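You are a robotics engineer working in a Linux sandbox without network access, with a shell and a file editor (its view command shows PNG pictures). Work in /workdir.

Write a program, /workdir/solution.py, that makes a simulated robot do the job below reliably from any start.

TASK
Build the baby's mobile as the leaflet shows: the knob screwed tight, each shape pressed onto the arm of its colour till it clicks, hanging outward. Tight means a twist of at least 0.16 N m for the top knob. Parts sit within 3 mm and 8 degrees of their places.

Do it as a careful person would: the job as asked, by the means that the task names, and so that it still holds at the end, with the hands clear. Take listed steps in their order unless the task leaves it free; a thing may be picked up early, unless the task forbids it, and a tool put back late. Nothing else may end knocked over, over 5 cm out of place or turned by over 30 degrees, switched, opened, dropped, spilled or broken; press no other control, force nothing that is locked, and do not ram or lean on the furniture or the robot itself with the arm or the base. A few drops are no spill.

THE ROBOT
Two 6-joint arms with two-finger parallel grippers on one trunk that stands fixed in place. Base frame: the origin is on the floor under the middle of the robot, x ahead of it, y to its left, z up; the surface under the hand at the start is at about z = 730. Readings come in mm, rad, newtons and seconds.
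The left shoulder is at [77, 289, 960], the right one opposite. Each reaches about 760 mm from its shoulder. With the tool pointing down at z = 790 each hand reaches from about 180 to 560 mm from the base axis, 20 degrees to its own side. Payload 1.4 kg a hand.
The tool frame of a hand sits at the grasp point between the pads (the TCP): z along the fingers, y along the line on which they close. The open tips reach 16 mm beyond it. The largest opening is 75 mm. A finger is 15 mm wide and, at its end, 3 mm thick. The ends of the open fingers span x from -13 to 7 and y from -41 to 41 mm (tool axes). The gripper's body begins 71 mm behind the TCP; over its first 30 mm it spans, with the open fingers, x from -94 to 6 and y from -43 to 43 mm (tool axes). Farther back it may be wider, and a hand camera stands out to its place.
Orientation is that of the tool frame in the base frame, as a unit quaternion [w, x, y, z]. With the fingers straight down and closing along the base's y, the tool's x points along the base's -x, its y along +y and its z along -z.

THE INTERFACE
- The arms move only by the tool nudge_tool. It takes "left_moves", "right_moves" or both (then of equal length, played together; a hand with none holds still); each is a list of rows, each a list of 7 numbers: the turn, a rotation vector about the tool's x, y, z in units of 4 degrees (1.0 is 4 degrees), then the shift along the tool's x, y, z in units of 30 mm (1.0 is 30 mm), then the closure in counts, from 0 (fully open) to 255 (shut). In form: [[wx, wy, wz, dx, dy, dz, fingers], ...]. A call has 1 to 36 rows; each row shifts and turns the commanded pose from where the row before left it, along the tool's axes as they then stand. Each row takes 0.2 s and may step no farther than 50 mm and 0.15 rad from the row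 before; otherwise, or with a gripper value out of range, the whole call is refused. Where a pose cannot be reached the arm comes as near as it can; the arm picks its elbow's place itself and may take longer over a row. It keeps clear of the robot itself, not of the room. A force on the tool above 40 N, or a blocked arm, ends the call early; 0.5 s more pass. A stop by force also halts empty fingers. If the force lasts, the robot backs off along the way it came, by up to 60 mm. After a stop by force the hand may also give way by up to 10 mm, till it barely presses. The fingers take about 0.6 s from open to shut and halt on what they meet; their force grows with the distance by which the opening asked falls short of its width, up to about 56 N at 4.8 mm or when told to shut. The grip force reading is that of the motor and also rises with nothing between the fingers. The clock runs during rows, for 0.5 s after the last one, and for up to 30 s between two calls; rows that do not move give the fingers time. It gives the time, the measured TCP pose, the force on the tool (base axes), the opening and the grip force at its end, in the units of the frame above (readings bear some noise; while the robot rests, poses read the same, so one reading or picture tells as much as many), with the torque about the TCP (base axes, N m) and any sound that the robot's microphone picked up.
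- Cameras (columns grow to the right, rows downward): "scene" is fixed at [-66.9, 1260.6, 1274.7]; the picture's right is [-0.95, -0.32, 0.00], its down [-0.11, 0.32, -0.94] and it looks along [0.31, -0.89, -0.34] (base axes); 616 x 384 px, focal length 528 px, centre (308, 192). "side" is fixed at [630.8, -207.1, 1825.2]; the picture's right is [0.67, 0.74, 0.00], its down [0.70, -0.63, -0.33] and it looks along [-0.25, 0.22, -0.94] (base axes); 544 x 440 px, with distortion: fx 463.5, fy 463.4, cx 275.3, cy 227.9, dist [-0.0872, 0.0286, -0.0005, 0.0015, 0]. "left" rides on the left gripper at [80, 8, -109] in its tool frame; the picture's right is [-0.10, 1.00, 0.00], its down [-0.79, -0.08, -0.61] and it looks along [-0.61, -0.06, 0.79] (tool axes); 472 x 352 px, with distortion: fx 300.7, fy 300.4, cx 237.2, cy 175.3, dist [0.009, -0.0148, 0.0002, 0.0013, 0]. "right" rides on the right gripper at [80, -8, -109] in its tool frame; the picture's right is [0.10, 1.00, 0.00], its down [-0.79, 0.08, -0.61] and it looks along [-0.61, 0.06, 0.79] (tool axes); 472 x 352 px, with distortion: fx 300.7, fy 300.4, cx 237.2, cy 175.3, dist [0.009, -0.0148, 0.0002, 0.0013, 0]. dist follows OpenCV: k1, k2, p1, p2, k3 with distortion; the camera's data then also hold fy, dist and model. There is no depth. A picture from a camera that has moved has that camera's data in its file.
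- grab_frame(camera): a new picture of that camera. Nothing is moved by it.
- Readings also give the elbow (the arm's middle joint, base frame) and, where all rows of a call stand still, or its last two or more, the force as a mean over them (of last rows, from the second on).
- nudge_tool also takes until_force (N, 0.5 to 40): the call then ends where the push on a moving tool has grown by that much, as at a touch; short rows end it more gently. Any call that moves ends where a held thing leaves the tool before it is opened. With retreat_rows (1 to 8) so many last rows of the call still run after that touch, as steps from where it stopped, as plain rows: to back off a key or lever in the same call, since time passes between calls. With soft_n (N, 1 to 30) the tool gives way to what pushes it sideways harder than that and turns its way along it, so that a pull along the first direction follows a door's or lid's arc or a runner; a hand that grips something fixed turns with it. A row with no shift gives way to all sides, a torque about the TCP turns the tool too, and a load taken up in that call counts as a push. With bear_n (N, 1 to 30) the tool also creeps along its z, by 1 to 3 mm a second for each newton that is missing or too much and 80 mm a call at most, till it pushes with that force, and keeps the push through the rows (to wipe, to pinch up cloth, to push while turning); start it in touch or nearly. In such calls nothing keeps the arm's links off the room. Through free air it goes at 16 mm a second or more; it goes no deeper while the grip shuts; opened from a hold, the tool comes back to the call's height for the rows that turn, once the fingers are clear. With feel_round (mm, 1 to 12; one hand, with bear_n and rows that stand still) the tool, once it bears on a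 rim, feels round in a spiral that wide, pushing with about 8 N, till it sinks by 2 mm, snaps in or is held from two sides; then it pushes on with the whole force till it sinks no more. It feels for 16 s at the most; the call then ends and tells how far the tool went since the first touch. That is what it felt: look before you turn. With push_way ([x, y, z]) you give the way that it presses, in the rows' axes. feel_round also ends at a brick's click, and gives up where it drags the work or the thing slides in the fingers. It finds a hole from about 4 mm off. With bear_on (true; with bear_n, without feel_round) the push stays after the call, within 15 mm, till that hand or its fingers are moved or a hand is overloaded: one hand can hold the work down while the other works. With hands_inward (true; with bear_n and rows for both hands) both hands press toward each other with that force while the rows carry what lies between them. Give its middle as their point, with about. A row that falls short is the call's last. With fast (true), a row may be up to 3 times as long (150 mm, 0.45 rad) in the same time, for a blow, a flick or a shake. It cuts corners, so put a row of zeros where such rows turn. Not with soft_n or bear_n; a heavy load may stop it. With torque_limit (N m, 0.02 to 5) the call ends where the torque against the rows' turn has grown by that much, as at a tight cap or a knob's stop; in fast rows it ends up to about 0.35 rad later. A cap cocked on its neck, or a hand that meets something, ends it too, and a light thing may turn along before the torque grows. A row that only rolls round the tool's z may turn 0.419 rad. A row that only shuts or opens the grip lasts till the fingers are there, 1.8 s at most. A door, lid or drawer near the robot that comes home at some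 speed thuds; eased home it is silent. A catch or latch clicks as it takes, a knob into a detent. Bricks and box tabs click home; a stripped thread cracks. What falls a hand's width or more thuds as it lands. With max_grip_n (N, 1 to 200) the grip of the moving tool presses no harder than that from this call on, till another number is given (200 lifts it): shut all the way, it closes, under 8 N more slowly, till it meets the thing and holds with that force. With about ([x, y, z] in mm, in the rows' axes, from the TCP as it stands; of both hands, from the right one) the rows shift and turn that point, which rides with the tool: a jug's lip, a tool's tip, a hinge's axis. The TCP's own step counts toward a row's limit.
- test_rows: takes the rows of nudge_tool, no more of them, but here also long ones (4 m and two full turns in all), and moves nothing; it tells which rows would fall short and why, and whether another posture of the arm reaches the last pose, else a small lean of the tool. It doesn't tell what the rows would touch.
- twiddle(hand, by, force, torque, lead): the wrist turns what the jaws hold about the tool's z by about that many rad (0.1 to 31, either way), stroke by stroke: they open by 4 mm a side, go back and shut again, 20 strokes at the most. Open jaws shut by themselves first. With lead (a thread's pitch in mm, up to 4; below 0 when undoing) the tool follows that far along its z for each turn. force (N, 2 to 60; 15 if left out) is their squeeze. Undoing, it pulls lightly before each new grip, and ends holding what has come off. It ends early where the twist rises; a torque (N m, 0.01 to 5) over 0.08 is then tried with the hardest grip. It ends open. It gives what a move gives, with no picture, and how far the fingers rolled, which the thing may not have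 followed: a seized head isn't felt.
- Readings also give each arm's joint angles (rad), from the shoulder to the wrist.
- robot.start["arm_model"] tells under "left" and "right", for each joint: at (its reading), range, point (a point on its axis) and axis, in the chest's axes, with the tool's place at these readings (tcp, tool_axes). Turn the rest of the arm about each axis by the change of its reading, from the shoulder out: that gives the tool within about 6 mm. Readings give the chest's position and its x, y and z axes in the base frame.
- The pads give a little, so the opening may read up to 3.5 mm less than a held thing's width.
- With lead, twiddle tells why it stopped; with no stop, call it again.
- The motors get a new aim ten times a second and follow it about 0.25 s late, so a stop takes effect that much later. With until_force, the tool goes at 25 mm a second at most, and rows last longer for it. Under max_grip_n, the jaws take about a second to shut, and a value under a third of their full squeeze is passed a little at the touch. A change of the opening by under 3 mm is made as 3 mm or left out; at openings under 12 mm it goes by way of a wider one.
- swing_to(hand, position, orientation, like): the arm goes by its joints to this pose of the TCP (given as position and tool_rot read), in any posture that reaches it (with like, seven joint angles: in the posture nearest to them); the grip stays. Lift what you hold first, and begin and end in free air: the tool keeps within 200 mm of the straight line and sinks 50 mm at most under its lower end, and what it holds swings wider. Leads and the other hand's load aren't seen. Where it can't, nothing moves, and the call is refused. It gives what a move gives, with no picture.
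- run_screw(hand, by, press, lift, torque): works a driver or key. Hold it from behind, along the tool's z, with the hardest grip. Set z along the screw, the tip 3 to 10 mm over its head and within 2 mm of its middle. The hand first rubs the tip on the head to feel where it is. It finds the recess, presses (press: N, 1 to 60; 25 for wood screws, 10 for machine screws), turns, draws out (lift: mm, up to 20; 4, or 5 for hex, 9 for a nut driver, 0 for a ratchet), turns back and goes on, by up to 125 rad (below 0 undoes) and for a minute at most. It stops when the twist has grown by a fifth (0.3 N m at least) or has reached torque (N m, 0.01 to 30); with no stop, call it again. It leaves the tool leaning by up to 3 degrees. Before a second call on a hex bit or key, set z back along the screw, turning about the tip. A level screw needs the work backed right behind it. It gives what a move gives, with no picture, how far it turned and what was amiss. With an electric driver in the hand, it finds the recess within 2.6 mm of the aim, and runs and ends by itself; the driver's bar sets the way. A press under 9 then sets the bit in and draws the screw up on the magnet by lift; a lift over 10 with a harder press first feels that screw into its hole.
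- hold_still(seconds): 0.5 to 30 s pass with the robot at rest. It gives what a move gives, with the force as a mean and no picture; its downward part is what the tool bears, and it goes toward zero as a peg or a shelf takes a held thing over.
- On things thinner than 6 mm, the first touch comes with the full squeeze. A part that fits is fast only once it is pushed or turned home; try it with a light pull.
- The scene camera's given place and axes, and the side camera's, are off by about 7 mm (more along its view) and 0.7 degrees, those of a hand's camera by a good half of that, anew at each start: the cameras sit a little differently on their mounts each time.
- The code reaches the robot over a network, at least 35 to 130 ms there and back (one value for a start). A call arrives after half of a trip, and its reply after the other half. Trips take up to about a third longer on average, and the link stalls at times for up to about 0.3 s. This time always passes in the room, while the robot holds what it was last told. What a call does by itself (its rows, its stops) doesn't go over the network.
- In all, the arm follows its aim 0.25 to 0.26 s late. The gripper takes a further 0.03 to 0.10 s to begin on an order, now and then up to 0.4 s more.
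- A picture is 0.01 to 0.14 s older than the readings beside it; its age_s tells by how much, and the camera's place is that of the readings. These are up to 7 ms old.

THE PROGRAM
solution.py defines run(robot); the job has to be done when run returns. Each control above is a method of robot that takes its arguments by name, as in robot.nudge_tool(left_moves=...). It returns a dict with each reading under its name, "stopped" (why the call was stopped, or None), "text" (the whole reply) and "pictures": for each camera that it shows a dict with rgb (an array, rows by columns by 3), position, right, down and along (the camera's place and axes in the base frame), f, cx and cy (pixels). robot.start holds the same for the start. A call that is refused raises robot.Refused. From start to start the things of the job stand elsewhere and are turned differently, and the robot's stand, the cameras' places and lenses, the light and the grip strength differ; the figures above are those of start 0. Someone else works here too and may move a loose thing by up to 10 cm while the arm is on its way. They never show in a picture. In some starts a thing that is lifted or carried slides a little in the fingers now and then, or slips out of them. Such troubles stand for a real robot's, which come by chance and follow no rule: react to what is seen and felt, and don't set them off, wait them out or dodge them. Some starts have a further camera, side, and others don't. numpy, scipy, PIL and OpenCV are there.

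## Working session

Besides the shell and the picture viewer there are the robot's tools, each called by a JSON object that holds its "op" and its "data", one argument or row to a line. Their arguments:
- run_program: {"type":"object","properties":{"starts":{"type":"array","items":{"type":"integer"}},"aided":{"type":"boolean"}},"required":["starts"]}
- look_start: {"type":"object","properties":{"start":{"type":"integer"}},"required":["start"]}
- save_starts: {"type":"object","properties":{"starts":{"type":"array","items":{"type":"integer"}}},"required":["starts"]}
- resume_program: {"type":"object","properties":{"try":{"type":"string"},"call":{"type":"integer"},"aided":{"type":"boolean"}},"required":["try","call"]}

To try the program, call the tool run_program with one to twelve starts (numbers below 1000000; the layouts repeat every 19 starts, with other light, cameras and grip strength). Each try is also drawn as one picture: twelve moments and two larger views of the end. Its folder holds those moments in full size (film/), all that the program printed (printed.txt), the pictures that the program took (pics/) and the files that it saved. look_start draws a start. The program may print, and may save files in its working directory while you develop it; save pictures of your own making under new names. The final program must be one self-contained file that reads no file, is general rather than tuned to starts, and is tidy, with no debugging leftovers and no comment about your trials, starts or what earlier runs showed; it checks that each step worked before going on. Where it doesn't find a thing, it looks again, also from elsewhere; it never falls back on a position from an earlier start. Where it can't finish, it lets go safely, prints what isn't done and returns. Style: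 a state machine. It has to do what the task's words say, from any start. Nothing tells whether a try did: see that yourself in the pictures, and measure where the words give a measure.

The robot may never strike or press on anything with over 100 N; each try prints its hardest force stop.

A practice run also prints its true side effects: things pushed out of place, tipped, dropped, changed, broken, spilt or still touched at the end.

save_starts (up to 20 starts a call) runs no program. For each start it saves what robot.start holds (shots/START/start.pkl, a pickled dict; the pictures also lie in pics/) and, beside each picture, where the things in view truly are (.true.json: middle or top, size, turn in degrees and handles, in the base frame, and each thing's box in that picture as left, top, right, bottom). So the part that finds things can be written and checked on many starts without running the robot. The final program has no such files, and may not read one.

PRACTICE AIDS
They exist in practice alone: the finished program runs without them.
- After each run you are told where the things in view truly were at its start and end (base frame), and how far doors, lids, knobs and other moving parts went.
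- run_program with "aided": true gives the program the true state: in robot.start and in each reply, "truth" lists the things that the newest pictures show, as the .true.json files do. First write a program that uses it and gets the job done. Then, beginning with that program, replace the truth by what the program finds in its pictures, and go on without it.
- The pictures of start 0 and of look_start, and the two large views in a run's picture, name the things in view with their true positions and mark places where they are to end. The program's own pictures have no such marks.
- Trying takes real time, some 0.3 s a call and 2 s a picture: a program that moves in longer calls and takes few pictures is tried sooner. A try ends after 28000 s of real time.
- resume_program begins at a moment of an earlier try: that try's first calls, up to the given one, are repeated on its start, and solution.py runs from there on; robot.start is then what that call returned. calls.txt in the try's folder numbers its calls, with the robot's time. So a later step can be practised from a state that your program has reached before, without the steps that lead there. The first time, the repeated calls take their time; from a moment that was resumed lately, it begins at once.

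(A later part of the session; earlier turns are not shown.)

```bash
cd /workdir; (dev/two.sh dev/replay.py $(cat dev/surveys.txt) > /tmp/replay.log 2>&1 &) ; cat src/c_*.py src/d_*.py
```

```text
# ---------------------------------------------------------------------------------------------------------------------
# Meshes: a solid is a pair (vertices, triangles)


def ring(count, z, radius=None, flats=None):
    """Points round the z axis: on a circle, or on a hexagon with a flat toward +x."""
    angle = np.arange(count) * 2 * np.pi / count + np.pi / 6
    if flats is None:
        radius = radius / np.sqrt(np.cos(np.pi / count))
    else:
        radius = flats / 2 / np.cos((angle + np.pi / 6) % (np.pi / 3) - np.pi / 6)
    return np.stack([radius * np.cos(angle), radius * np.sin(angle), np.full(count, float(z))], 1)


def triangulate(points):
    """Ear clipping of a counter-clockwise polygon."""
    def area(a, b, c):
        return (b[0] - a[0]) * (c[1] - a[1]) - (b[1] - a[1]) * (c[0] - a[0])

    points, left, out = np.asarray(points).tolist(), list(range(len(points))), []
    while len(left) > 2:
        for k in range(len(left)):
            ear = left[k - 2], left[k - 1], left[k]
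            a, b, c = (points[i] for i in ear)
            inside = (min(area(a, b, p), area(b, c, p), area(c, a, p)) > -1e-9
                      for p in (points[i] for i in left if i not in ear))
            if area(a, b, c) > 1e-9 and not any(inside):
                break
        out.append(ear)
        del left[k - 1]
    return out


def loft(*rings, hollow=False):
    """A solid through rings of equal length. A hollow one joins the last ring to the first; else both are capped."""
    n, m = len(rings[0]), len(rings)
    faces = []
    for k in range(m if hollow else m - 1):
        for i in range(n):
            a, b, c, d = k * n + i, k * n + (i + 1) % n, (k + 1) % m * n + (i + 1) % n, (k + 1) % m * n + i
            faces += [(a, b, c), (a, c, d)]
    if not hollow:
        faces += [(c, b, a) for a, b, c in triangulate(rings[0][:, :2])]
        faces += [tuple((m - 1) * n + i for i in ear) for ear in triangulate(rings[-1][:, :2])]
    return np.concatenate(rings), np.array(faces)


def prism(outline, z0, z1):
    outline = np.array(outline, float)
    if cv2.contourArea(outline.astype(np.float32), True) < 0:
        outline = outline[::-1]
    return loft(*(np.column_stack([outline, np.full(len(outline), z)]) for z in (z0, z1)))


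def box(x0, x1, y0, y1, z0, z1):
    return prism([(x0, y0), (x1, y0), (x1, y1), (x0, y1)], z0, z1)


def cylinder(radius, z0, z1, count=12):
    return loft(ring(count, z0, radius), ring(count, z1, radius))


def put(pose, solid):
    return carried(pose, solid[0]), solid[1]


class Model:
    """A mesh of (solid, colour) pieces, with samples along its edges and a cloud of points on its surface.

    Beyond round_from, the model's facets stand for a body of revolution, and so tell nothing of its yaw. The slide is
    the twist, and its range, under which most of the outline stays as it is.
    """

    def __init__(self, pieces, spacing=2.5, round_from=np.inf, yaw_period=360, slide=None):
        offsets = np.cumsum([0] + [len(solid[0]) for solid, _ in pieces])
        self.verts = np.concatenate([solid[0] for solid, _ in pieces])
        self.faces = np.concatenate([solid[1] + offset for (solid, _), offset in zip(pieces, offsets)])
        self.colours = np.concatenate([[COLOURS.index(colour)] * len(solid[1]) for solid, colour in pieces])
        self.main_colour = COLOURS.index(pieces[0][1])
        self.yaw_period, self.slide = yaw_period, slide
        corners = self.verts[self.faces]
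        normals = np.cross(corners[:, 1] - corners[:, 0], corners[:, 2] - corners[:, 0])
        areas = norm(normals, axis=1) / 2
        self.normals = normals / np.maximum(2 * areas[:, None], 1e-9)
        volumes = np.sum(normals * corners[:, 0], 1)
        self.mass_centre = volumes @ corners.sum(1) / (4 * volumes.sum())
        self.middle = (self.verts.min(0) + self.verts.max(0)) / 2
        self.radius = norm(self.verts - self.middle, axis=1).max()
        self.sample_edges(spacing)
        self.round = norm(self.points[:, :2], axis=1) >= round_from
        random = np.random.default_rng(0)
        count = int(min(areas.sum() / 12, 1200))
        self.cloud_faces = random.choice(len(areas), count, p=areas / areas.sum())
        self.cloud = np.einsum("nk,nki->ni", random.dirichlet(np.ones(3), count), corners[self.cloud_faces])
        self.shell = np.concatenate([self.cloud, self.points[self.sharp], self.verts])

    def sample_edges(self, spacing):
        owner = {(face[i - 1], face[i]): k for k, face in enumerate(self.faces.tolist()) for i in range(3)}
        edges = np.array([(i, j, k, owner[j, i]) for (i, j), k in owner.items() if i < j])
        flatness = np.sum(self.normals[edges[:, 2]] * self.normals[edges[:, 3]], 1)
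        edges, flatness = edges[flatness < 0.9999], flatness[flatness < 0.9999]
        along = self.verts[edges[:, 1]] - self.verts[edges[:, 0]]
        length = norm(along, axis=1)
        count = np.maximum(1, np.round(length / spacing)).astype(int)
        index = np.repeat(np.arange(len(edges)), count)
        part = np.concatenate([(np.arange(n) + 0.5) / n for n in count])
        self.points = self.verts[edges[index, 0]] + along[index] * part[:, None]
        self.steps = (along / count[:, None])[index]
        self.sides = edges[index, 2:]
        self.sharp = flatness[index] < 0.8

    @lru_cache(maxsize=None)
    def rests(self):
        """The poses in which the model lies steadily on the plane z = 0."""
        hull, found = ConvexHull(self.verts), []
        heights = -(hull.equations[:, :3] @ self.mass_centre + hull.equations[:, 3])
        for k in np.argsort(heights):
            down = hull.equations[k, :3]
            pose = shift(z=-hull.equations[k, 3]) @ swing(down, -UP)
            points, centre = carried(pose, self.verts), carried(pose, self.mass_centre)
            footprint = cv2.convexHull(points[points[:, 2] < 0.3, :2].astype(np.float32))
            alike = (abs(down[2] + other[2, 2]) < 0.1 if self.yaw_period < 360 else down @ other[2, :3] < -0.98
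                     for other in found)
            if cv2.pointPolygonTest(footprint, centre[:2].tolist(), True) > 0.05 * heights[k] and not any(alike):
                found.append(pose)
        return found


def first_hit(rays, verts, faces):
    """For rays (x / z, y / z) and a mesh in a camera's frame, the depth at which each ray meets it, or infinity."""
    a, b, c = verts[faces].transpose(1, 0, 2)
    sides = np.stack([np.cross(b, c), np.cross(c, a), np.cross(a, b)])
    volume = np.sum(a * sides[0], 1)
    front = (volume < -1e-9) & (np.maximum(np.maximum(a[:, 2], b[:, 2]), c[:, 2]) > 0)
    if not front.any():
        return np.full(len(rays), np.inf)
    weights = np.column_stack([rays, np.ones(len(rays))]) @ (sides[:, front] / volume[front, None]).transpose(0, 2, 1)
    return 1 / np.maximum(np.where(weights.min(0) >= 0, weights.sum(0), 0).max(1), 1e-12)


# ---------------------------------------------------------------------------------------------------------------------
# The things

COLOURS = ["dark", "green", "wood", "white", "pink", "red", "orange", "yellow", "teal", "blue", "purple", "steel"]
TABLE_Z, BOARD_Z = 730.0, 739.0
BOARD_HALF = np.array([460.0, 170.0])
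POSTS = [(x, y) for x in (215, 300, 385) for y in (-35, 95)]
POST_HEIGHT, LEAFLET_LEAN = 85.0, spin(LEFT, 27)
FOOT_RADIUS, BOSS_RADIUS, BOSS_TOP, SOCKET_DEPTH = 62.0, 22.2, 42.0, 30.0
MAST_SHOULDER, SPIGOT_TOP, STUD_TOP = 160.0, 196.0, 210.0
DISC_HEIGHT, ARM_HEIGHT, BAR_TOP, PIN_RADIUS, PIN_TOP = 8.0, 10.0, 9.5, 105.0, 19.2
KNOB_HEIGHT, CAP_RADIUS, CAP_HEIGHT, PLATE_X = 25.0, 9.0, 12.5, 19.0
# The arms from the lowest to the highest, each with its colours toward +x and -x, and its yaw in degrees.
ARMS = {"yellow/blue arm": ("yellow", "blue", 180), "pink/teal arm": ("pink", "teal", 240),
        "orange/purple arm": ("orange", "purple", 300)}
SHAPES = {"cloud": "blue", "fish": "teal", "moon": "purple", "star": "yellow", "heart": "pink", "sun": "orange"}
PARTS = ["foot", "mast", "disc", *ARMS, "knob", *SHAPES]


def arc(radius, start, end, count, centre=(0, -53.9)):
    angle = np.linspace(start, end, count) * DEGREE
    return np.column_stack([radius * np.cos(angle), radius * np.sin(angle)]) + centre


def plate_outline(shape):
    """The outline of a shape's plate in y and z, with the origin in the mouth of its cap."""
    if shape in ("star", "sun"):
        points, outer, inner = (5, 27.6, 13.8) if shape == "star" else (10, 26.7, 20.0)
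        return arc(np.tile([outer, inner], points), 90, 450 - 180 / points, 2 * points)
    if shape == "heart":
        t = np.arange(28) * 2 * np.pi / 28
        rise = 13 * np.cos(t) - 5 * np.cos(2 * t) - 2 * np.cos(3 * t) - np.cos(4 * t)
        return np.column_stack([26.2 * np.sin(t) ** 3, 1.61 * rise - 49.8])
    if shape == "moon":
        return np.concatenate([arc(25.8, 55.3, 304.7, 17, (-0.2, -53.9)), arc(21.2, 252, 108, 9, (14.4, -53.9))])
    if shape == "cloud":
        half = np.array([(3.5, -31.8), (7.5, -33.1), (12.8, -38.5), (17.6, -40.7), (22.4, -44.4), (27.1, -50.0),
                         (27.9, -57.0), (24.1, -62.8), (16.3, -64.6)])
        return np.concatenate([half, half[::-1] * (-1, 1)])
    return [(27.7, -49.2), (21.1, -39.9), (10.8, -34.9), (-3.0, -34.1), (-15.2, -46.0), (-27.7, -37.4), (-27.7, -60.1),
            (-15.1, -52.1), (-2.6, -62.5), (10.9, -63.1), (21.3, -57.5)]


def build_models():
    foot = [ring(48, z, radius) for z, radius in ((1.6, 62), (23, 62), (25.6, 59.5), (25.8, 22), (41, 22), (42, 21))]
    socket = [ring(48, z, flats=flats) for z, flats in ((42, 23.5), (39.6, 20.7), (1.6, 20.7))]
    mast = [ring(6, z, flats=flats) for z, flats in ((0, 20.1), (160, 20.1), (160, 14.1), (196, 14.1))]
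    disc = [ring(36, 0, 26), ring(36, 8, 26), ring(36, 8, flats=14.4), ring(36, 0, flats=14.4)]
    hub = [ring(6, z, flats=flats) for z, flats in ((0, 32.4), (10, 32.4), (10, 14.4), (0, 14.4))]
    knob = [ring(24, z, radius) for z, radius in ((0, 11.1), (4.8, 14.5), (19, 14.5), (25, 10.1))]
    posts = [(put(shift(x, y), solid), "wood") for x, y in POSTS
             for solid in (cylinder(9, 0, POST_HEIGHT), cylinder(2.4, POST_HEIGHT, 96, 6))]
    models = {
        "board": Model([(box(-456, 456, -166, 166, -0.1, 0), "green")] + posts, 8),
        "leaflet": Model([(put(LEAFLET_LEAN, box(0, 2, -210, 210, 0, 297)), "white")], 10),
        "foot": Model([(loft(*foot, *socket, hollow=True), "white"), (cylinder(59.5, 0, 1.6, 24), "dark")], 6, 15, 60,
                      (0, 0, 0, 0, 0, 0.52)),
        "mast": Model([(loft(*mast), "wood"), (cylinder(2.5, 196, STUD_TOP), "steel")], 3, np.inf, 60, (0, 0, 30, 0, 0, 0)),
        "disc": Model([(loft(*disc, hollow=True), "white")], 3.5, 15, 60, (0, 0, 0, 0, 0, 0.52)),
        "knob": Model([(loft(*knob), "red")], 3, 0, 15)}
    for name, (ahead, behind, _) in ARMS.items():
        bars = [(box(16.2, 115, -8.9, 8.9, 0.5, 9.5), ahead), (box(-115, -16.2, -8.9, 8.9, 0.5, 9.5), behind)]
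        pins = [(put(shift(x), cylinder(2.7, 9.5, PIN_TOP)), "wood") for x in (PIN_RADIUS, -PIN_RADIUS)]
        models[name] = Model(bars + [(loft(*hub, hollow=True), "wood")] + pins, 3, slide=(20, 0, 0, 0, 0, 0))
    upright = frame(turn=[[0, 0, 1], [1, 0, 0], [0, 1, 0]])
    for name, colour in SHAPES.items():
        solids = [cylinder(CAP_RADIUS, 0, CAP_HEIGHT, 18), box(7, 22.7, -3.9, 3.9, 5.6, 11.9),
                  box(15.8, 22.2, -2.8, 2.8, -45.6, 6), put(upright, prism(plate_outline(name), 15.3, 22.8))]
        models[name] = Model([(solid, colour) for solid in solids], 2)
    return models


MODELS = build_models()
# Sections through a finger from its root to its tip: z, the x of its back and front, the y of its inside and outside.
FINGER = [(-57.8, -95.8, 7.8, 2.0, 23.5), (-50, -66.8, 6.3, 2.4, 22.7), (-19.6, -36.6, 6.5, 1.1, 10.2),
          (-12.7, -29.2, 6.2, 0.7, 7.5), (2.2, -16.4, 6.2, 0.0, 4.6), (14.2, -5.0, 5.8, 0.0, 2.8)]
FINGER_REACH = 16.0


def finger_sections(opening, sign):
    sections = [np.array([(back, inner, z), (front, inner, z), (front, outer, z), (back, outer, z)])
                for z, back, front, inner, outer in FINGER]
    return [((section + (0, opening / 2, 0)) * (1, sign, 1))[::sign] for section in sections]


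@lru_cache(maxsize=None)
def gripper_model(opening):
    """What a camera sees of a gripper whose fingers are this far apart."""
    fingers = [loft(*finger_sections(opening, sign)) for sign in (1, -1)]
    body = [box(-95, 10, -50, 50, -90, -64), put(shift(-44), cylinder(30, -200, -90, 8))]
    return Model([(solid, "dark") for solid in fingers + body], 3)


# ---------------------------------------------------------------------------------------------------------------------
# What is known: a Kalman filter over the things' poses and the arms' errors

BASE_ERROR = np.diag(np.array([14, 4, 6, 0.3 * DEGREE, 0.5 * DEGREE, 0.3 * DEGREE]) ** 2)
JOINT_ERROR = np.diag((np.array([0.7, 0.9, 1.2, 2.3, 2.3, 2.3]) * DEGREE) ** 2)
SLACK = spread(0.7, 0.7, 0.14, 0.14)
PLAY = spread(0.2, 0.2, 0.05, 0.05)


class World:
    """Each entry of the state has six numbers: a twist on a pose, or an amount for each joint of an arm.

    A thing's pose is kept relative to its parent: None for the room, a side for a hand, or another thing. An arm's
    true pose follows from its readings by the errors of its base, its joints' offsets, their sag under weight and a
    slack that stands for all the rest and is forgotten as the arm moves on.
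    """

    def __init__(self):
        errors = [(side, error) for side in SIDES for error in ("base", "offset", "sag", "slack", "camera")]
        self.slot = {key: slice(6 * k, 6 * k + 6) for k, key in enumerate(errors + list(MODELS))}
        self.cov = np.zeros((6 * len(self.slot),) * 2)
        self.value, self.parent, self.joints, self.opening = {}, {}, {}, {}
        self.clutter, self.best_view, self.balance = [], {}, dict.fromkeys(SIDES, np.ones(3, np.float32))
        self.hints = {name: [] for name in PARTS}  # where a part that isn't known may be
        self.sure = set()  # the parts that have had a close look since they were last moved
        for side in SIDES:
            self.reset((side, "base"), frame((0, 0, -2.5), LEFT * -0.7 * DEGREE), BASE_ERROR)
            self.reset((side, "offset"), np.zeros(6), JOINT_ERROR)
            self.reset((side, "sag"), np.array([0, 0.03, 0.06, 0.5, 1.1, 0]) * DEGREE,
                       np.diag((np.array([0, 0.04, 0.1, 0.4, 0.5, 0]) * DEGREE) ** 2))
            self.reset((side, "slack"), np.eye(4), SLACK)
            self.reset((side, "camera"), camera_mount(side), spread(2.6, 5, 0.3, 0.3))
            self.parent[side, "camera"] = side

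    def __contains__(self, name):
        return name in self.parent

    def things(self):
        return [name for name in MODELS if name in self]

    def children(self, parent):
        return [name for name in self.things() if self.parent[name] == parent]

    def loose(self, name):
        """Whether a part is known to lie or hang about by itself."""
        return name in PARTS and name in self and self.parent[name] is None and not self.children(name)

    def built_in(self, name):
        return name in self and self.parent[name] in MODELS

    def middle(self, name):
        return carried(self.pose(name), MODELS[name].middle)

    def root(self, name):
        """The thing that this one is built on, or itself."""
        return self.root(self.parent[name]) if self.parent[name] in MODELS else name

    def reset(self, key, value, cov):
        slot = self.slot[key]
        self.value[key] = value
        self.cov[slot], self.cov[:, slot] = 0, 0
        self.cov[slot, slot] = cov

    def add(self, name, parent, pose, cov):
        self.parent[name], self.best_view[name], self.hints[name] = parent, 0, []
        self.sure.discard(name)
        self.reset(name, pose, cov)

    def forget(self, name):
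        for child in self.children(name):
            self.forget(child)
        if name in self:
            self.hints[name] = [np.append(self.pose(name)[:2, 3], BOARD_Z)] * 3
            self.sure.discard(name)
            del self.parent[name]

    def loosen(self, key, cov):
        self.cov[self.slot[key], self.slot[key]] += cov

    def distrust(self, side):
        self.loosen((side, "base"), 0.2 * BASE_ERROR)
        self.loosen((side, "offset"), 0.2 * JOINT_ERROR)

    def read(self, side, joints, opening):
        """Takes in an arm's new readings."""
        travel = norm(joints - self.joints.get(side, joints))
        self.joints[side], self.opening[side] = joints, opening
        if travel > 0.002:
            key, kept = (side, "slack"), np.exp(-travel / 0.7)
            self.value[key] = untwist(kept * twist(self.value[key]))
            self.cov[self.slot[key]] *= kept
            self.cov[:, self.slot[key]] *= kept
            self.loosen(key, (1 - kept ** 2) * SLACK + min(1.0, travel / 0.03) * PLAY)

    def base(self, side):
        return frame(SHOULDERS[side]) @ self.value[side, "base"] @ frame(-SHOULDERS[side])

    def bend(self, side, joints):
        return self.value[side, "offset"] + self.value[side, "sag"] * weight_torques(side, joints)

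    def joints_for(self, side, pose):
        """The readings at which the tool truly has this pose."""
        true = arm_joints(side, inverse(self.base(side)) @ pose @ inverse(self.value[side, "slack"]))
        return true - self.bend(side, true - self.value[side, "offset"])

    def rough_joints(self, side, poses):
        """As joints_for, for an array of poses and to within a degree."""
        return arm_joints(side, inverse(self.base(side)) @ poses) - self.bend(side, self.joints[side])

    def chain(self, side, joints):
        """Where the joints and the tool truly are at these readings."""
        base = self.base(side)
        points, axes, tool = arm_chain(side, joints + self.bend(side, joints))
        return carried(base, points), axes @ base[:3, :3].T, base @ tool @ self.value[side, "slack"]

    def pose(self, key):
        if key is None:
            return np.eye(4)
        if key in SIDES:
            return self.chain(key, self.joints[key])[2]
        return self.pose(self.parent[key]) @ self.value[key]

    def relative(self, viewer, key):
        return inverse(self.pose(viewer)) @ self.pose(key)

    def slope(self, key):
        """How the pose of a thing, a tool or a camera changes with the state, as a twist in its own frame."""
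        slope = np.zeros((6, len(self.cov)))
        if key in SIDES:
            points, axes, tool = self.chain(key, self.joints[key])
            by_joint = adjoint(inverse(tool)) @ np.hstack([np.cross(points, axes), axes]).T
            slope[:, self.slot[key, "base"]] = adjoint(inverse(tool) @ self.base(key) @ frame(SHOULDERS[key]))
            slope[:, self.slot[key, "offset"]] = by_joint
            slope[:, self.slot[key, "sag"]] = by_joint * weight_torques(key, self.joints[key])
            slope[:, self.slot[key, "slack"]] = np.eye(6)
        elif key is not None:
            slope = adjoint(inverse(self.value[key])) @ self.slope(self.parent[key])
            slope[:, self.slot[key]] = np.eye(6)
        return slope

    def relative_slope(self, viewer, key):
        return self.slope(key) - adjoint(self.relative(key, viewer)) @ self.slope(viewer)

    def doubt(self, viewer, key):
        """The covariance of one pose as seen from another."""
        slope = self.relative_slope(viewer, key)
        return slope @ self.cov @ slope.T

    def attach(self, name, parent, cov):
        """From now on the thing moves with another parent; cov tells how far it may have shifted in the change."""
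        slope, pose, slot = self.relative_slope(parent, name), self.relative(parent, name), self.slot[name]
        self.cov[slot] = slope @ self.cov
        self.cov[:, slot] = self.cov @ slope.T
        self.parent[name], self.value[name] = parent, pose
        self.sure.discard(name)
        self.loosen(name, cov)

    def observe(self, viewer, key, pose, information, gradient=np.zeros(6)):
        """Takes in a measurement of one pose as seen from another: the Hessian and gradient of its cost near pose."""
        before, change = dict(self.value), np.zeros(len(self.cov))
        for _ in range(3):
            slope = self.relative_slope(viewer, key)
            reach = self.cov @ slope.T
            gain = reach @ np.linalg.inv(np.eye(6) + information @ slope @ reach)
            change = -gain @ (gradient + information @ (between(pose, self.relative(viewer, key)) - slope @ change))
            for entry, value in before.items():
                step = change[self.slot[entry]]
                self.value[entry] = value + step if value.ndim == 1 else value @ untwist(step)
        self.cov -= gain @ information @ reach.T
        self.cov = (self.cov + self.cov.T) / 2

    def rest(self, name):
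        """Takes in that a thing stands level on the ground."""
        pose = self.pose(name)
        level = turned(pose, swing(pose[:3, 2], UP))
        level[2, 3] = self.ground(pose[:3, 3])
        self.observe(None, name, level, np.linalg.inv(spread(1000, 0.3, 0.15, 1000)))

    def ground(self, points):
        """The height of the board or the table under each point."""
        if "board" not in self:
            return np.full(points.shape[:-1], BOARD_Z)
        on_board = (np.abs(carried(inverse(self.value["board"]), points)[..., :2]) < BOARD_HALF).all(-1)
        return np.where(on_board, BOARD_Z, TABLE_Z)
```

```bash
cd /workdir; cat src/e_*.py
```

```text
# ---------------------------------------------------------------------------------------------------------------------
# Seeing

# Hue in degrees, saturation and least brightness of each colour; a later entry overrides an earlier one.
PALETTE = [("green", (63, 148), (0.12, 1), 0.04), ("wood", (21, 55), (0.28, 1), 0.25), ("white", (20, 89), (0, 0.28), 0.3),
           ("white", (-15, 345), (0, 0.12), 0.45), ("pink", (-15, 19), (0.15, 1), 0.2), ("red", (-15, 20), (0.6, 1), 0.12),
           ("orange", (20, 29), (0.46, 1), 0.3), ("orange", (20, 34.5), (0.7, 1), 0.22), ("yellow", (43.5, 62), (0.7, 1), 0.27),
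           ("yellow", (43.5, 60), (0.45, 1), 0.6), ("teal", (149, 186), (0.26, 1), 0.08), ("blue", (186, 235), (0.16, 1), 0.08),
           ("purple", (250, 345), (0.15, 1), 0.08)]
FELT = np.array([52, 71, 42])  # its colour once a camera is balanced
LAST_ROW = 262  # farther down, a hand's camera sees little but its own gripper
SWELL = 0.3  # pixels
CLOSE, ODDNESS = 400.0, 0.3
WOBBLE = spread(0.2, 0.1, 0.7, 1.0)  # of the mast in its socket
RANDOM = np.random.default_rng(1)

Outline = namedtuple("Outline", "points round normals outer colours lengths share")
Match = namedtuple("Match", "pose information gradient support filled clean surprise length share")


class Picture:
    """A picture without its lens's distortion, with a colour's number for each pixel."""

    def __init__(self, shot, balance):
        self.focal = np.array([shot["f"], shot.get("fy", shot["f"])])
        self.centre = np.array([shot["cx"], shot["cy"]]) - 0.5
        lens = np.array([[self.focal[0], 0, self.centre[0]], [0, self.focal[1], self.centre[1]], [0, 0, 1]])
        rgb = np.asarray(shot["rgb"], np.float32) / 255
        maps = cv2.initUndistortRectifyMap(lens, np.array(shot.get("dist", [0.0] * 5)), None, lens, rgb.shape[1::-1],
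                                           cv2.CV_32FC1)
        self.rgb = cv2.remap(rgb, *maps, cv2.INTER_CUBIC, borderMode=cv2.BORDER_REPLICATE).clip(0, 1) * balance
        self.light = 255 * self.rgb
        self.size = np.array([rgb.shape[1], LAST_ROW])
        hue, saturation, value = cv2.split(cv2.cvtColor(cv2.GaussianBlur(self.rgb, (0, 0), 0.7), cv2.COLOR_RGB2HSV))
        hue = (hue + 15) % 360 - 15
        self.vivid = (saturation > 0.68) & (value > 0.2) & (hue > 32)
        self.labels = np.zeros(hue.shape, np.uint8)
        for colour, (hue0, hue1), (saturation0, saturation1), least in PALETTE:
            fits = (hue >= hue0) & (hue < hue1) & (saturation >= saturation0) & (saturation <= saturation1)
            self.labels[fits & (value > least)] = COLOURS.index(colour)
        self.blurs = {}

    def pixels(self, points):
        return points[..., :2] / np.maximum(points[..., 2:], 1e-3) * self.focal + self.centre

    def rays(self, pixels):
        flat = (np.atleast_2d(pixels) - self.centre) / self.focal
        return np.column_stack([flat, np.ones(len(flat))])

    def shows(self, pixels, border=3):
        return ((pixels > border) & (pixels < self.size - 1 - border)).all(-1)

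    def share_of(self, colours, pixels, blur):
        """How much there is of each colour round the pixel that goes with it; pixels is (tries, colours, 2)."""
        shares = np.zeros(pixels.shape[:2], np.float32)
        for colour in np.unique(colours):
            if (colour, blur) not in self.blurs:
                self.blurs[colour, blur] = cv2.GaussianBlur((self.labels == colour).astype(np.float32), (0, 0), blur)
            at = np.ascontiguousarray(pixels[:, colours == colour], np.float32)
            shares[:, colours == colour] = cv2.remap(self.blurs[colour, blur], at, None, cv2.INTER_LINEAR,
                                                     borderMode=cv2.BORDER_REPLICATE)
        return shares

    def project(self, outline, pose):
        """The outline's pixels, and how they move with a twist of the pose."""
        seen = carried(pose, outline.points)
        by_point = np.concatenate([np.tile(np.eye(2), (len(seen), 1, 1)), -(seen[:, :2] / seen[:, 2:])[:, :, None]], 2)
        by_shift = by_point * (self.focal / seen[:, 2:])[:, :, None] @ pose[:3, :3]
        slopes = np.concatenate([by_shift, np.cross(outline.points[:, None], by_shift)], 2)
        slopes[outline.round, :, 5] = 0
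        return self.pixels(seen), slopes

    def outline(self, model, pose, screens):
        """The samples of the model's edges that show in the picture; screens are meshes that may hide them."""
        seen = carried(pose, model.points)
        facing = np.einsum("nki,ni->nk", model.normals[model.sides], inverse(pose)[:3, 3] - model.points) > 0
        outer = facing[:, 0] != facing[:, 1]
        keep = np.flatnonzero((outer | (model.sharp & facing[:, 0])) & (seen[:, 2] > 15))
        keep = keep[first_hit(seen[keep, :2] / seen[keep, 2:], carried(pose, model.verts), model.faces) > seen[keep, 2] - 0.3]
        whole = max(1, outer[keep].sum())
        keep = keep[self.shows(self.pixels(seen[keep]))]
        for screen in screens:
            keep = keep[first_hit(seen[keep, :2] / seen[keep, 2:], *screen) > seen[keep, 2] - 1.0]
        along = self.pixels(seen[keep] + model.steps[keep] @ pose[:3, :3].T) - self.pixels(seen[keep])
        lengths = norm(along, axis=1) + 1e-9
        normals = along[:, ::-1] * (1, -1) / lengths[:, None] * np.where(facing[keep, 0], -1, 1)[:, None]
        colours = model.colours[np.where(facing[keep, 0], model.sides[keep, 0], model.sides[keep, 1])]
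        return Outline(model.points[keep], model.round[keep], normals, outer[keep], colours, np.minimum(lengths, 6),
                       outer[keep].sum() / whole)

    def edges(self, outline, pixels, reach):
        """For each sample, how far along its normal the likeliest edge lies, and that edge's contrast."""
        steps = np.arange(-np.ceil(2.5 * reach + 3), np.ceil(2.5 * reach + 3) + 0.1, 0.5)
        at = (pixels[:, None] + outline.normals[:, None] * steps[:, None]).astype(np.float32)
        aside = (0.8 * outline.normals[:, None, ::-1] * (1, -1)).astype(np.float32)
        profile = sum(cv2.remap(self.light, at + k * aside, None, cv2.INTER_CUBIC, borderMode=cv2.BORDER_REPLICATE)
                      for k in (-1, 0, 1)) / 3
        contrast = norm(profile[:, 4:] - profile[:, 2:-2], axis=2)[:, :-2]
        contrast = np.pad(contrast, ((0, 0), (3, 3)))
        own = self.share_of(outline.colours, at.transpose(1, 0, 2), 0.6).T
        agreement = (0.3 + np.roll(own, 3, 1)) * (1.3 - np.roll(own, -3, 1))
        peaks = (contrast > np.roll(contrast, 1, 1)) & (contrast >= np.roll(contrast, -1, 1))
        score = peaks * np.sqrt(contrast) * np.exp(-0.5 * (steps / (1.3 * reach)) ** 2)
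        best = (score * np.where(outline.outer[:, None], agreement, 1))[:, 4:-4].argmax(1) + 4
        before, top, after = (contrast[np.arange(len(best)), best + k] for k in (-1, 0, 1))
        offset = steps[best] + (0.25 * (before - after) / np.minimum(before - 2 * top + after, -1e-6)).clip(-0.5, 0.5)
        return offset, top * peaks[np.arange(len(best)), best]

    def search(self, model, pose, cov, screens):
        """Brings the model's silhouette roughly over the patch of its colours, within what cov allows."""
        guess, stiffness, reach = pose, np.linalg.inv(cov), None
        for blur in (16, 8, 4, 4, 2, 2):
            outline = self.outline(model, guess, screens)
            pick = np.flatnonzero(outline.outer)
            pick = pick[::len(pick) // 70 + 1]
            if len(pick) < 6:
                break
            pixels, slopes = (part[pick] for part in self.project(outline, guess))
            motion = np.einsum("nki,nkj->ij", slopes, slopes) / (2 * len(pick))
            if np.trace(motion @ cov) < (0.8 * blur) ** 2:
                continue
            scatter = 1.7 * cov if reach is None else np.linalg.inv(stiffness + motion / reach ** 2)
            tries = RANDOM.standard_normal((500, 6)) @ np.linalg.cholesky(scatter).T * RANDOM.uniform(0.2, 1.2, (500, 1))
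            tries[0] = 0
            at, step = pixels + np.einsum("nki,ti->tnk", slopes, tries), outline.normals[pick] * blur
            colours = outline.colours[pick]
            score = (self.share_of(colours, at - step, blur) - self.share_of(colours, at + step, blur)).mean(1)
            away = tries + between(pose, guess)
            score = 30 * score / max(score.max(), 0.02) - 0.5 * np.einsum("ti,ij,tj->t", away, stiffness, away)
            guess, reach = guess @ untwist(tries[np.argsort(score)[-4:]].mean(0)), 0.8 * blur
        return guess

    def match(self, model, pose, cov, screens):
        """Fits the model's edges to the picture's, from a pose with this covariance. None if too little of it shows."""
        cov = cov + spread(0.02, 0.02, 0.01, 0.01)
        guess, stiffness = self.search(model, pose, cov, screens), np.linalg.inv(cov)
        for reach in (2.5, 1.8, 1.2, 0.9, 0.8):
            if reach in (2.5, 1.2):
                outline = self.outline(model, guess, screens)
                if outline.lengths[outline.outer].sum() < 30:
                    return None
            pixels, slopes = self.project(outline, guess)
            offset, contrast = self.edges(outline, pixels, reach)
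            slopes = np.einsum("nk,nki->ni", outline.normals, slopes)
            trust = outline.lengths * np.clip((contrast - 2.5) / 12, 0, 1) * np.where(outline.outer, 1, 0.5 / reach)
            trust /= 0.35 ** 2 * max(6, trust.sum() / 35)
            away, step, swell = between(pose, guess), np.zeros(6), 0.0
            for scale in (1.0, 0.6, 0.45):
                weights = trust / (1 + ((offset - slopes @ step - swell * outline.outer) / (scale * reach)) ** 2)
                # Blur swells or shrinks the whole silhouette alike, which must not be taken for a change of distance.
                swelling = weights * outline.outer / (weights @ outline.outer + 1 / SWELL ** 2)
                weighted = slopes * weights[:, None] - np.outer(swelling, (weights * outline.outer) @ slopes)
                information = weighted.T @ slopes
                step = np.linalg.solve(information + stiffness, weighted.T @ offset - stiffness @ away)
                swell = swelling @ (offset - slopes @ step)
            guess, offset = guess @ untwist(step), offset - slopes @ step
        counted = outline.lengths * outline.outer * (outline.colours != COLOURS.index("steel"))
        inside, outside = self.share_of(outline.colours, pixels + np.multiply.outer((-1.8, 2.5), outline.normals), 0.6)
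        support, filled, clean = (counted @ value / max(counted.sum(), 1) for value in
                                  ((np.abs(offset) < 0.9) & (contrast > 4), inside > 0.35, outside < 0.5))
        away = between(pose, guess)
        return Match(guess, information, -weighted.T @ offset, support, filled, clean,
                     away @ stiffness @ away, counted.sum(), outline.share)

    def slip(self, model, pose, screens):
        """A twist along the model's slide with which its few telling edges fit clearly better, or None."""
        outline, slide = self.outline(model, pose, screens), np.array(model.slide, float)
        motion = self.project(outline, pose)[1] @ slide
        weights = outline.lengths * (np.sum(motion * outline.normals, 1) / (norm(motion, axis=1) + 1e-9)) ** 2
        telling = weights > 0.25 * outline.lengths
        if weights[telling].sum() < 8:
            return None
        parts = np.linspace(-1, 1, 121)
        at = np.array([self.pixels(carried(pose @ untwist(part * slide), outline.points[telling])) for part in parts])
        normals, colours = outline.normals[telling], outline.colours[telling]
        inner, outer = (cv2.remap(self.light, (at + k * normals).astype(np.float32), None, cv2.INTER_LINEAR,
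                                  borderMode=cv2.BORDER_REPLICATE) for k in (-0.8, 0.8))
        parted = self.share_of(colours, at - 1.8 * normals, 0.6) * (1 - self.share_of(colours, at + 2.2 * normals, 0.6))
        evidence = np.clip((norm(inner - outer, axis=2) - 4) / 30, 0, 1) * np.where(outline.outer[telling], 0.4 + parted, 0.5)
        score = (evidence * self.shows(at)) @ weights[telling]
        best = score.argmax()
        clearly = score[best] > 1.5 * score[57:64].max() + 3 and score[best] > 0.35 * weights[telling].sum()
        return parts[best] * slide if clearly else None


def convincing(match, least=0.6):
    return (match is not None and match.surprise < 30 and match.support >= least
            and 2 * match.support + match.filled >= 3 * least and match.filled >= least - 0.35)


def merit(match):
    return 2 * match.support + match.filled + match.clean - 0.005 * match.surprise


def lies_oddly(name, pose):
    """Whether a loose part is turned otherwise than it would be laid out."""
    if name in SHAPES:
        return pose[2, 0] ** 2 < 0.7 and pose[2, 2] < 0.9
    return {"mast": abs(pose[2, 2]) > 0.3, "disc": abs(pose[2, 2]) < 0.9}.get(name, pose[2, 2] < 0.9)


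def rest_doubt(world, name, pose):
    """How sure the height and tilt are of a thing that has been found to lie at about this pose."""
    model, to_board = MODELS[name], inverse(world.pose("board")) @ pose
    inside = (BOARD_HALF - np.abs(carried(to_board, np.vstack([model.mass_centre, model.shell]))[:, :2])).min(1)
    level = inside[0] > 12 or inside.max() < -8
    if name in SHAPES or not level:
        return spread(40, 5, 10, 0.5 if name == "knob" else 30, pose[2, :3])
    return spread(40, 0.5, 0.5, 0.5 if name == "knob" and abs(pose[2, 2]) > 0.9 else 30, pose[2, :3])


class Sight:
    """One picture of a hand's camera, and what it tells the world."""

    def __init__(self, world, side, shot):
        self.world, self.side, self.camera, self.picture = world, side, (side, "camera"), Picture(shot, world.balance[side])
        self.matches, self.missed, self.view = {}, {}, inverse(world.pose(self.camera))
        self.fingers = self.cover(side, self.gripper(side), self.gripper(side).faces)

    def gripper(self, side):
        return gripper_model(round(2 * self.world.opening[side]) / 2)

    def screens(self, name, pose):
        """The meshes, in the camera's frame, of all that may stand before a thing at this pose."""
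        centre, radius = carried(pose, MODELS[name].middle), MODELS[name].radius
        others = [(other, MODELS[other]) for other in self.world.things() if other != name]
        screens, view = [], inverse(self.world.pose(self.camera))
        for other, model in others + [(side, self.gripper(side)) for side in SIDES]:
            place = view @ self.world.pose(other)
            middle = carried(place, model.middle)
            angles = [np.arcsin(r / norm(c)) if r < norm(c) else np.pi for c, r in ((centre, radius), (middle, model.radius))]
            if np.arccos(np.clip(unit(centre) @ unit(middle), -1, 1)) < sum(angles) + 0.05:
                screens.append((carried(place, model.verts), model.faces))
        return screens

    def take(self, name, match):
< truncated lines 237-242 >
...""Moves a part along its slide if it fits better there, and gives the match to go on with."""
        model, world = MODELS[name], self.world
        slip = model.slide and self.picture.slip(model, match.pose, self.screens(name, match.pose))
        if slip is not None:
            to_ends = np.outer(model.slide, model.slide)
            pose = match.pose @ untwist(slip)
            better = self.picture.match(model, pose, world.doubt(self.camera, name) + to_ends / 900, self.screens(name, pose))
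            if convincing(better) and better.support > match.support:
                world.value[name] = world.value[name] @ untwist(slip)
                world.loosen(name, to_ends / 4)
                return better
        return match

    def calibrate_colours(self):
        """Balances the camera's colours on the board's felt."""
        blobs = self.blobs(self.picture.labels == COLOURS.index("green"), 1500)
        if blobs:
            felt = np.median(self.picture.light[blobs[0][:, 1], blobs[0][:, 0]], 0) / self.world.balance[self.side]
            self.world.balance[self.side] = ((FELT + 40) / (felt + 40)).astype(np.float32)

    def calibrate_mount(self):
        """Measures the camera's seat on the hand from the outline of the empty fingers."""
        match = self.picture.match(self.gripper(self.side), self.world.relative(self.camera, self.side),
                                   self.world.doubt(self.camera, self.side), [])
        if match is not None and match.support > 0.55 and match.surprise < 30:
            self.take(self.side, match)

    def in_view(self, name):
        points = carried(self.world.relative(self.camera, name), MODELS[name].cloud[:150])
        return np.mean(self.picture.shows(self.picture.pixels(points)) & (points[:, 2] < 750))

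    def compare(self, name, extra=0):
        pose = self.world.relative(self.camera, name)
        return self.picture.match(MODELS[name], pose, self.world.doubt(self.camera, name) + extra, self.screens(name, pose))

    def recapture(self, name, key, cov):
        """Seeks a thing near its place, supposing that an entry of the world's state has shifted as cov says."""
        slope = self.world.relative_slope(self.camera, name)[:, self.world.slot[key]]
        match = self.compare(name, slope @ cov @ slope.T)
        if not convincing(match, 0.7) or match.surprise > 16:
            return False
        self.world.loosen(key, cov)
        self.world.sure.discard(key)
        self.take(name, match)
        return True

    def suspects(self, name):
        """What may have shifted if a thing isn't quite at its place, and how far; the mildest first."""
        world = self.world
        root = world.root(name)
        holder, up = world.parent[root], world.pose(root)[2, :3]
        if holder in SIDES:
            arm = [((holder, "slack"), spread(2, 2, 0.3, 0.3))] if holder != self.side else []
            return arm + [(root, spread(1.5, 1.5, 2.5, 2.5)), (root, spread(5, 5, 12, 12))]
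        if root == name and not world.children(name):
            return [(name, spread(8, 3, 8, 15, up))]
        wobble = [("mast", WOBBLE)] if name != root and root == "foot" else []
        own = [(name, spread(1.5, 3, 3, 6))] if name != root else []
        return wobble + [(root, spread(2, 0.3, 0.4, 2, up))] + own + [(root, spread(8, 0.5, 0.7, 12, up))]

    def realign(self):
        """Seeks the board supposing that less is known of the arm's errors than the world holds."""
        trial = copy.deepcopy(self.world)
        trial.distrust(self.side)
        pose = trial.relative(self.camera, "board")
        match = self.picture.match(MODELS["board"], pose, trial.doubt(self.camera, "board"), self.screens("board", pose))
        if convincing(match, 0.72) and match.length > 250:
            self.world.distrust(self.side)
            self.take("board", match)

    def on_plane(self, pixels, z):
        camera = self.world.pose(self.camera)
        rays = self.picture.rays(pixels) @ camera[:3, :3].T
        return camera[:3, 3] + rays * ((z - camera[2, 3]) / np.minimum(rays[:, 2], -1e-3))[:, None]

    def cover(self, key, model, faces):
        """The pixels that these faces of a model cover."""
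        mask = np.zeros(self.picture.labels.shape, np.uint8)
        corners = carried(self.world.relative(self.camera, key), model.verts)[faces]
        for triangle in self.picture.pixels(corners[corners[:, :, 2].min(1) > 25]).round().astype(np.int32):
            cv2.fillConvexPoly(mask, triangle, 1)
        return mask > 0

    def patches(self, colour, but=None):
        """The patches of a colour that no known thing but one accounts for: pixels, middle and area of each."""
        mask = (self.picture.labels == colour) & ~self.fingers
        for name in self.world.things():
            model = MODELS[name]
            if name != but and colour in model.colours and mask.any() and self.in_view(name) > 0:
                mask &= ~self.cover(name, model, model.faces[model.colours == colour])
        mask = cv2.morphologyEx(mask[:LAST_ROW].astype(np.uint8), cv2.MORPH_OPEN, np.ones((3, 3), np.uint8))
        count, numbers, stats, centres = cv2.connectedComponentsWithStats(mask)
        for k in np.flatnonzero(stats[1:, cv2.CC_STAT_AREA] >= 60) + 1:
            middle = self.on_plane(centres[k], BOARD_Z + 8)[0]
            depth = carried(inverse(self.world.pose(self.camera)), middle)[2]
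            if depth < 640 and 150 < middle[0] < 860 and abs(middle[1]) < 800:
                area = stats[k, cv2.CC_STAT_AREA] * (depth / self.picture.focal[0]) ** 2
                yield np.argwhere(numbers == k)[:, ::-1], middle, area

    def guesses(self, name, patch):
        """Resting poses in which the thing would cover this patch, the best first: score, oddness and pose of each."""
        model, view = MODELS[name], inverse(self.world.pose(self.camera))
        cloud, colours = model.cloud[:220], model.colours[model.cloud_faces[:220]]
        own = colours == model.main_colour
        anchor, spots = cloud[own].mean(0), patch[::len(patch) // 50 + 1]
        near = 1 + 2 * np.sqrt(len(patch) / own.sum())
        posts = carried(self.world.pose("board"), np.array([(x, y, POST_HEIGHT + 1) for x, y in POSTS]))
        tries = []
        for rest in model.rests():
            height = carried(rest, anchor)[2]
            ground = self.world.ground(self.on_plane(patch.mean(0), BOARD_Z + height))[0]
            middle = self.on_plane(patch.mean(0), ground + height)[0]
            lying = frame(-anchor @ rest[:3, :3].T, rest[:3, :3])
            yaws = range(0, model.yaw_period if abs(rest[2, 2]) > 0.99 else 360, 10)
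            tries.append((lies_oddly(name, rest), [frame(middle) @ spin(UP, yaw) @ lying for yaw in yaws]))
        if name in SHAPES:
            middle = self.on_plane(patch.mean(0), posts[0, 2] + anchor[2])[0]
            tries += [(False, [frame(post) @ spin(UP, yaw) @ spin(LEFT, 5) for yaw in range(0, 360, 10)])
                      for post in posts if norm((post - middle)[:2]) < 55]
        found = []
        for odd, poses in tries:
            pixels = np.array([self.picture.pixels(carried(view @ pose, cloud)) for pose in poses])
            columns, rows = np.clip(pixels, 0, self.picture.size - 1).astype(int).transpose(2, 0, 1)
            shown = self.picture.shows(pixels) & ~self.fingers[rows, columns]
            inside = np.sum(self.picture.share_of(colours, pixels, 1) * shown, 1) / (0.7 * shown.sum(1) + 0.3 * len(cloud))
            gaps = np.array([cKDTree(each[own]).query(spots)[0] for each in pixels])
            score = inside * np.exp(-(gaps / near) ** 2).mean(1)
            peaks = np.flatnonzero((score >= np.roll(score, 1)) & (score >= np.roll(score, -1)))
            found += [(score[k] - 0.03 * odd, odd, poses[k]) for k in peaks[np.argsort(-score[peaks])[:2]]]
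        return sorted(found, key=lambda guess: -guess[0])

    def find(self, name, to_beat=0.0):
        """Seeks a loose part anywhere in the picture, and enters it in the world if it is there.

        That it lies in an odd way, or far off the board, is believed only from close by.
        """
        model, view, best = MODELS[name], inverse(self.world.pose(self.camera)), None
        least, most = PATCH_AREAS[kind(name)]
        for patch, middle, area in self.patches(model.main_colour, name):
            if 0.3 * least < area < most and name not in self.world:
                self.world.hints[name].append(middle)
            close = norm(carried(view, middle)) < CLOSE
            guesses = self.guesses(name, patch) if least < area < most and (close or off_edge(self.world, middle) > -140) else []
            guesses = [guess for guess in guesses if close or not guess[1]]
            for score, odd, pose in guesses[:5]:
                if score < max(0.3, 0.75 * guesses[0][0]):
                    break
                cov = spread(4, 7, 10 if name in SHAPES else 4, 12 if model.yaw_period < 360 else 8, pose[2, :3])
                match = self.picture.match(model, view @ pose, cov, self.screens(name, view @ pose))
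                if convincing(match, 0.78) and match.share > 0.6 and match.clean > 0.6:
                    if merit(match) - ODDNESS * odd > to_beat:
                        to_beat, best = merit(match) - ODDNESS * odd, (pose, match)
        if best is not None:
            pose, match = best
            self.world.add(name, None, pose, rest_doubt(self.world, name, pose))
            self.take(name, match)
            better = self.unslip(name, match)
            if better is not match:
                self.take(name, better)
        return best is not None

    def blobs(self, mask, least):
        """The pixels of each large patch of a mask, the largest first."""
        mask = cv2.morphologyEx((mask & ~self.fingers)[:LAST_ROW].astype(np.uint8), cv2.MORPH_OPEN, np.ones((3, 3), np.uint8))
        count, numbers, stats, _ = cv2.connectedComponentsWithStats(mask)
        sizes = stats[1:, cv2.CC_STAT_AREA]
        return [np.argwhere(numbers == k + 1)[:, ::-1] for k in np.argsort(-sizes) if sizes[k] >= least]

    def felt(self):
        """Points of the board's felt."""
        blobs = self.blobs(self.picture.labels == COLOURS.index("green"), 1500)
        points = self.on_plane(np.concatenate(blobs + [np.zeros((0, 2))])[::5], BOARD_Z)
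        return points[(points[:, 0] > 120) & (points[:, 0] < 800) & (np.abs(points[:, 1]) < 800)]

    def whiteness(self, points):
        """For points of the room: 1 where the picture is white, -1 where it has another colour, 0 where it can't tell."""
        pixels = self.picture.pixels(carried(self.view, points))
        columns, rows = np.moveaxis(np.clip(pixels, 0, self.picture.size - 1).astype(int), -1, 0)
        told = self.picture.shows(pixels) & ~self.fingers[rows, columns]
        return told * np.where(self.picture.labels[rows, columns] == COLOURS.index("white"), 1, -1)

    def note_clutter(self):
        """Takes each large vivid patch beside the board for a heap that the arms have to keep off."""
        for blob in self.blobs(self.picture.vivid, 1200):
            points = self.on_plane(blob, TABLE_Z + 45)
            (x, y), radius = cv2.minEnclosingCircle(points[:, :2].astype(np.float32))
            centre = np.array([x, y, TABLE_Z])
            known = any(norm(centre - other) < 60 for other in self.world.clutter)
            if 60 < radius < 190 and x > 300 and self.world.ground(centre) == TABLE_Z and not known:
                self.world.clutter.append(centre)

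    def follow(self, name):
        """Refines a known thing's pose, and seeks it again if it has moved. Notes it as missed if it ought to show."""
        world, match = self.world, self.compare(name) if self.in_view(name) > 0.08 else None
        if match is None:
            return
        loose = world.loose(name)
        if convincing(match):
            doubtful = loose and match.support < 0.85 and match.share > 0.7 and match.length > 0.8 * world.best_view[name]
            if not (doubtful and self.find(name, merit(match) + 0.15)):
                self.take(name, match if world.children(name) else self.unslip(name, match))
        elif name == "board":
            self.realign()
        elif name in PARTS and match.share > 0.25 and match.length > 70:
            if not (loose and self.find(name)) and not any(self.recapture(name, *each) for each in self.suspects(name)):
                self.missed[name] = match

    def review(self):
        """Becomes sure of the loose parts that show well from close by, once no other way of lying fits them better."""
        for name in [name for name in self.matches if self.world.loose(name) and name not in self.world.sure]:
            if norm(carried(self.view, self.world.middle(name))) < CLOSE and self.matches[name].share > 0.7:
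                self.find(name, merit(self.matches[name]) + 0.08 - ODDNESS * lies_oddly(name, self.world.pose(name)))
                if self.matches[name].support > 0.72:
                    self.world.sure.add(name)

    def find_yaw(self):
        """Seeks the mobile all round its axis by the colours of its arms. Gives how far it has turned clockwise."""
        world, turns = self.world, np.arange(0, 360, 2)
        points = np.concatenate([carried(world.relative("foot", arm), MODELS[arm].cloud[:150]) for arm in ARMS])
        colours = np.concatenate([MODELS[arm].colours[MODELS[arm].cloud_faces[:150]] for arm in ARMS])
        foot, bars = world.relative(self.camera, "foot"), colours != COLOURS.index("wood")
        pixels = np.array([self.picture.pixels(carried(foot @ spin(UP, -turn), points[bars])) for turn in turns])
        score = np.sum(self.picture.share_of(colours[bars], pixels, 3) * self.picture.shows(pixels), 1)
        if score.max() < 8:
            return None
        turn = 0 if score[0] > 0.93 * score.max() else turns[score.argmax()]
        world.value["foot"] = world.value["foot"] @ spin(UP, -turn)
        world.loosen("foot", spread(5, 0, 0, 3) if turn else spread(0.5, 0, 0, 1))
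        return turn

    def study(self):
        """Follows all known things, the surest first, and seeks the parts that aren't known."""
        for name in sorted(self.world.things(), key=lambda n: (n != "board", np.trace(self.world.doubt(self.camera, n)))):
            self.follow(name)
        for name, match in self.missed.items():
            if self.world.loose(name) and match.filled < 0.35 and match.support < 0.6 and match.share > 0.45:
                self.world.forget(name)
        self.view = inverse(self.world.pose(self.camera))
        for name in PARTS:
            if name not in self.world:
                self.find(name)


# The least and the most that each kind of part shows of its main colour, in square mm.
PATCH_AREAS = {"foot": (6000, 24000), "mast": (1500, 9000), "disc": (350, 3600), "arm": (500, 3600), "knob": (300, 1500),
               "shape": (250, 4500)}
```

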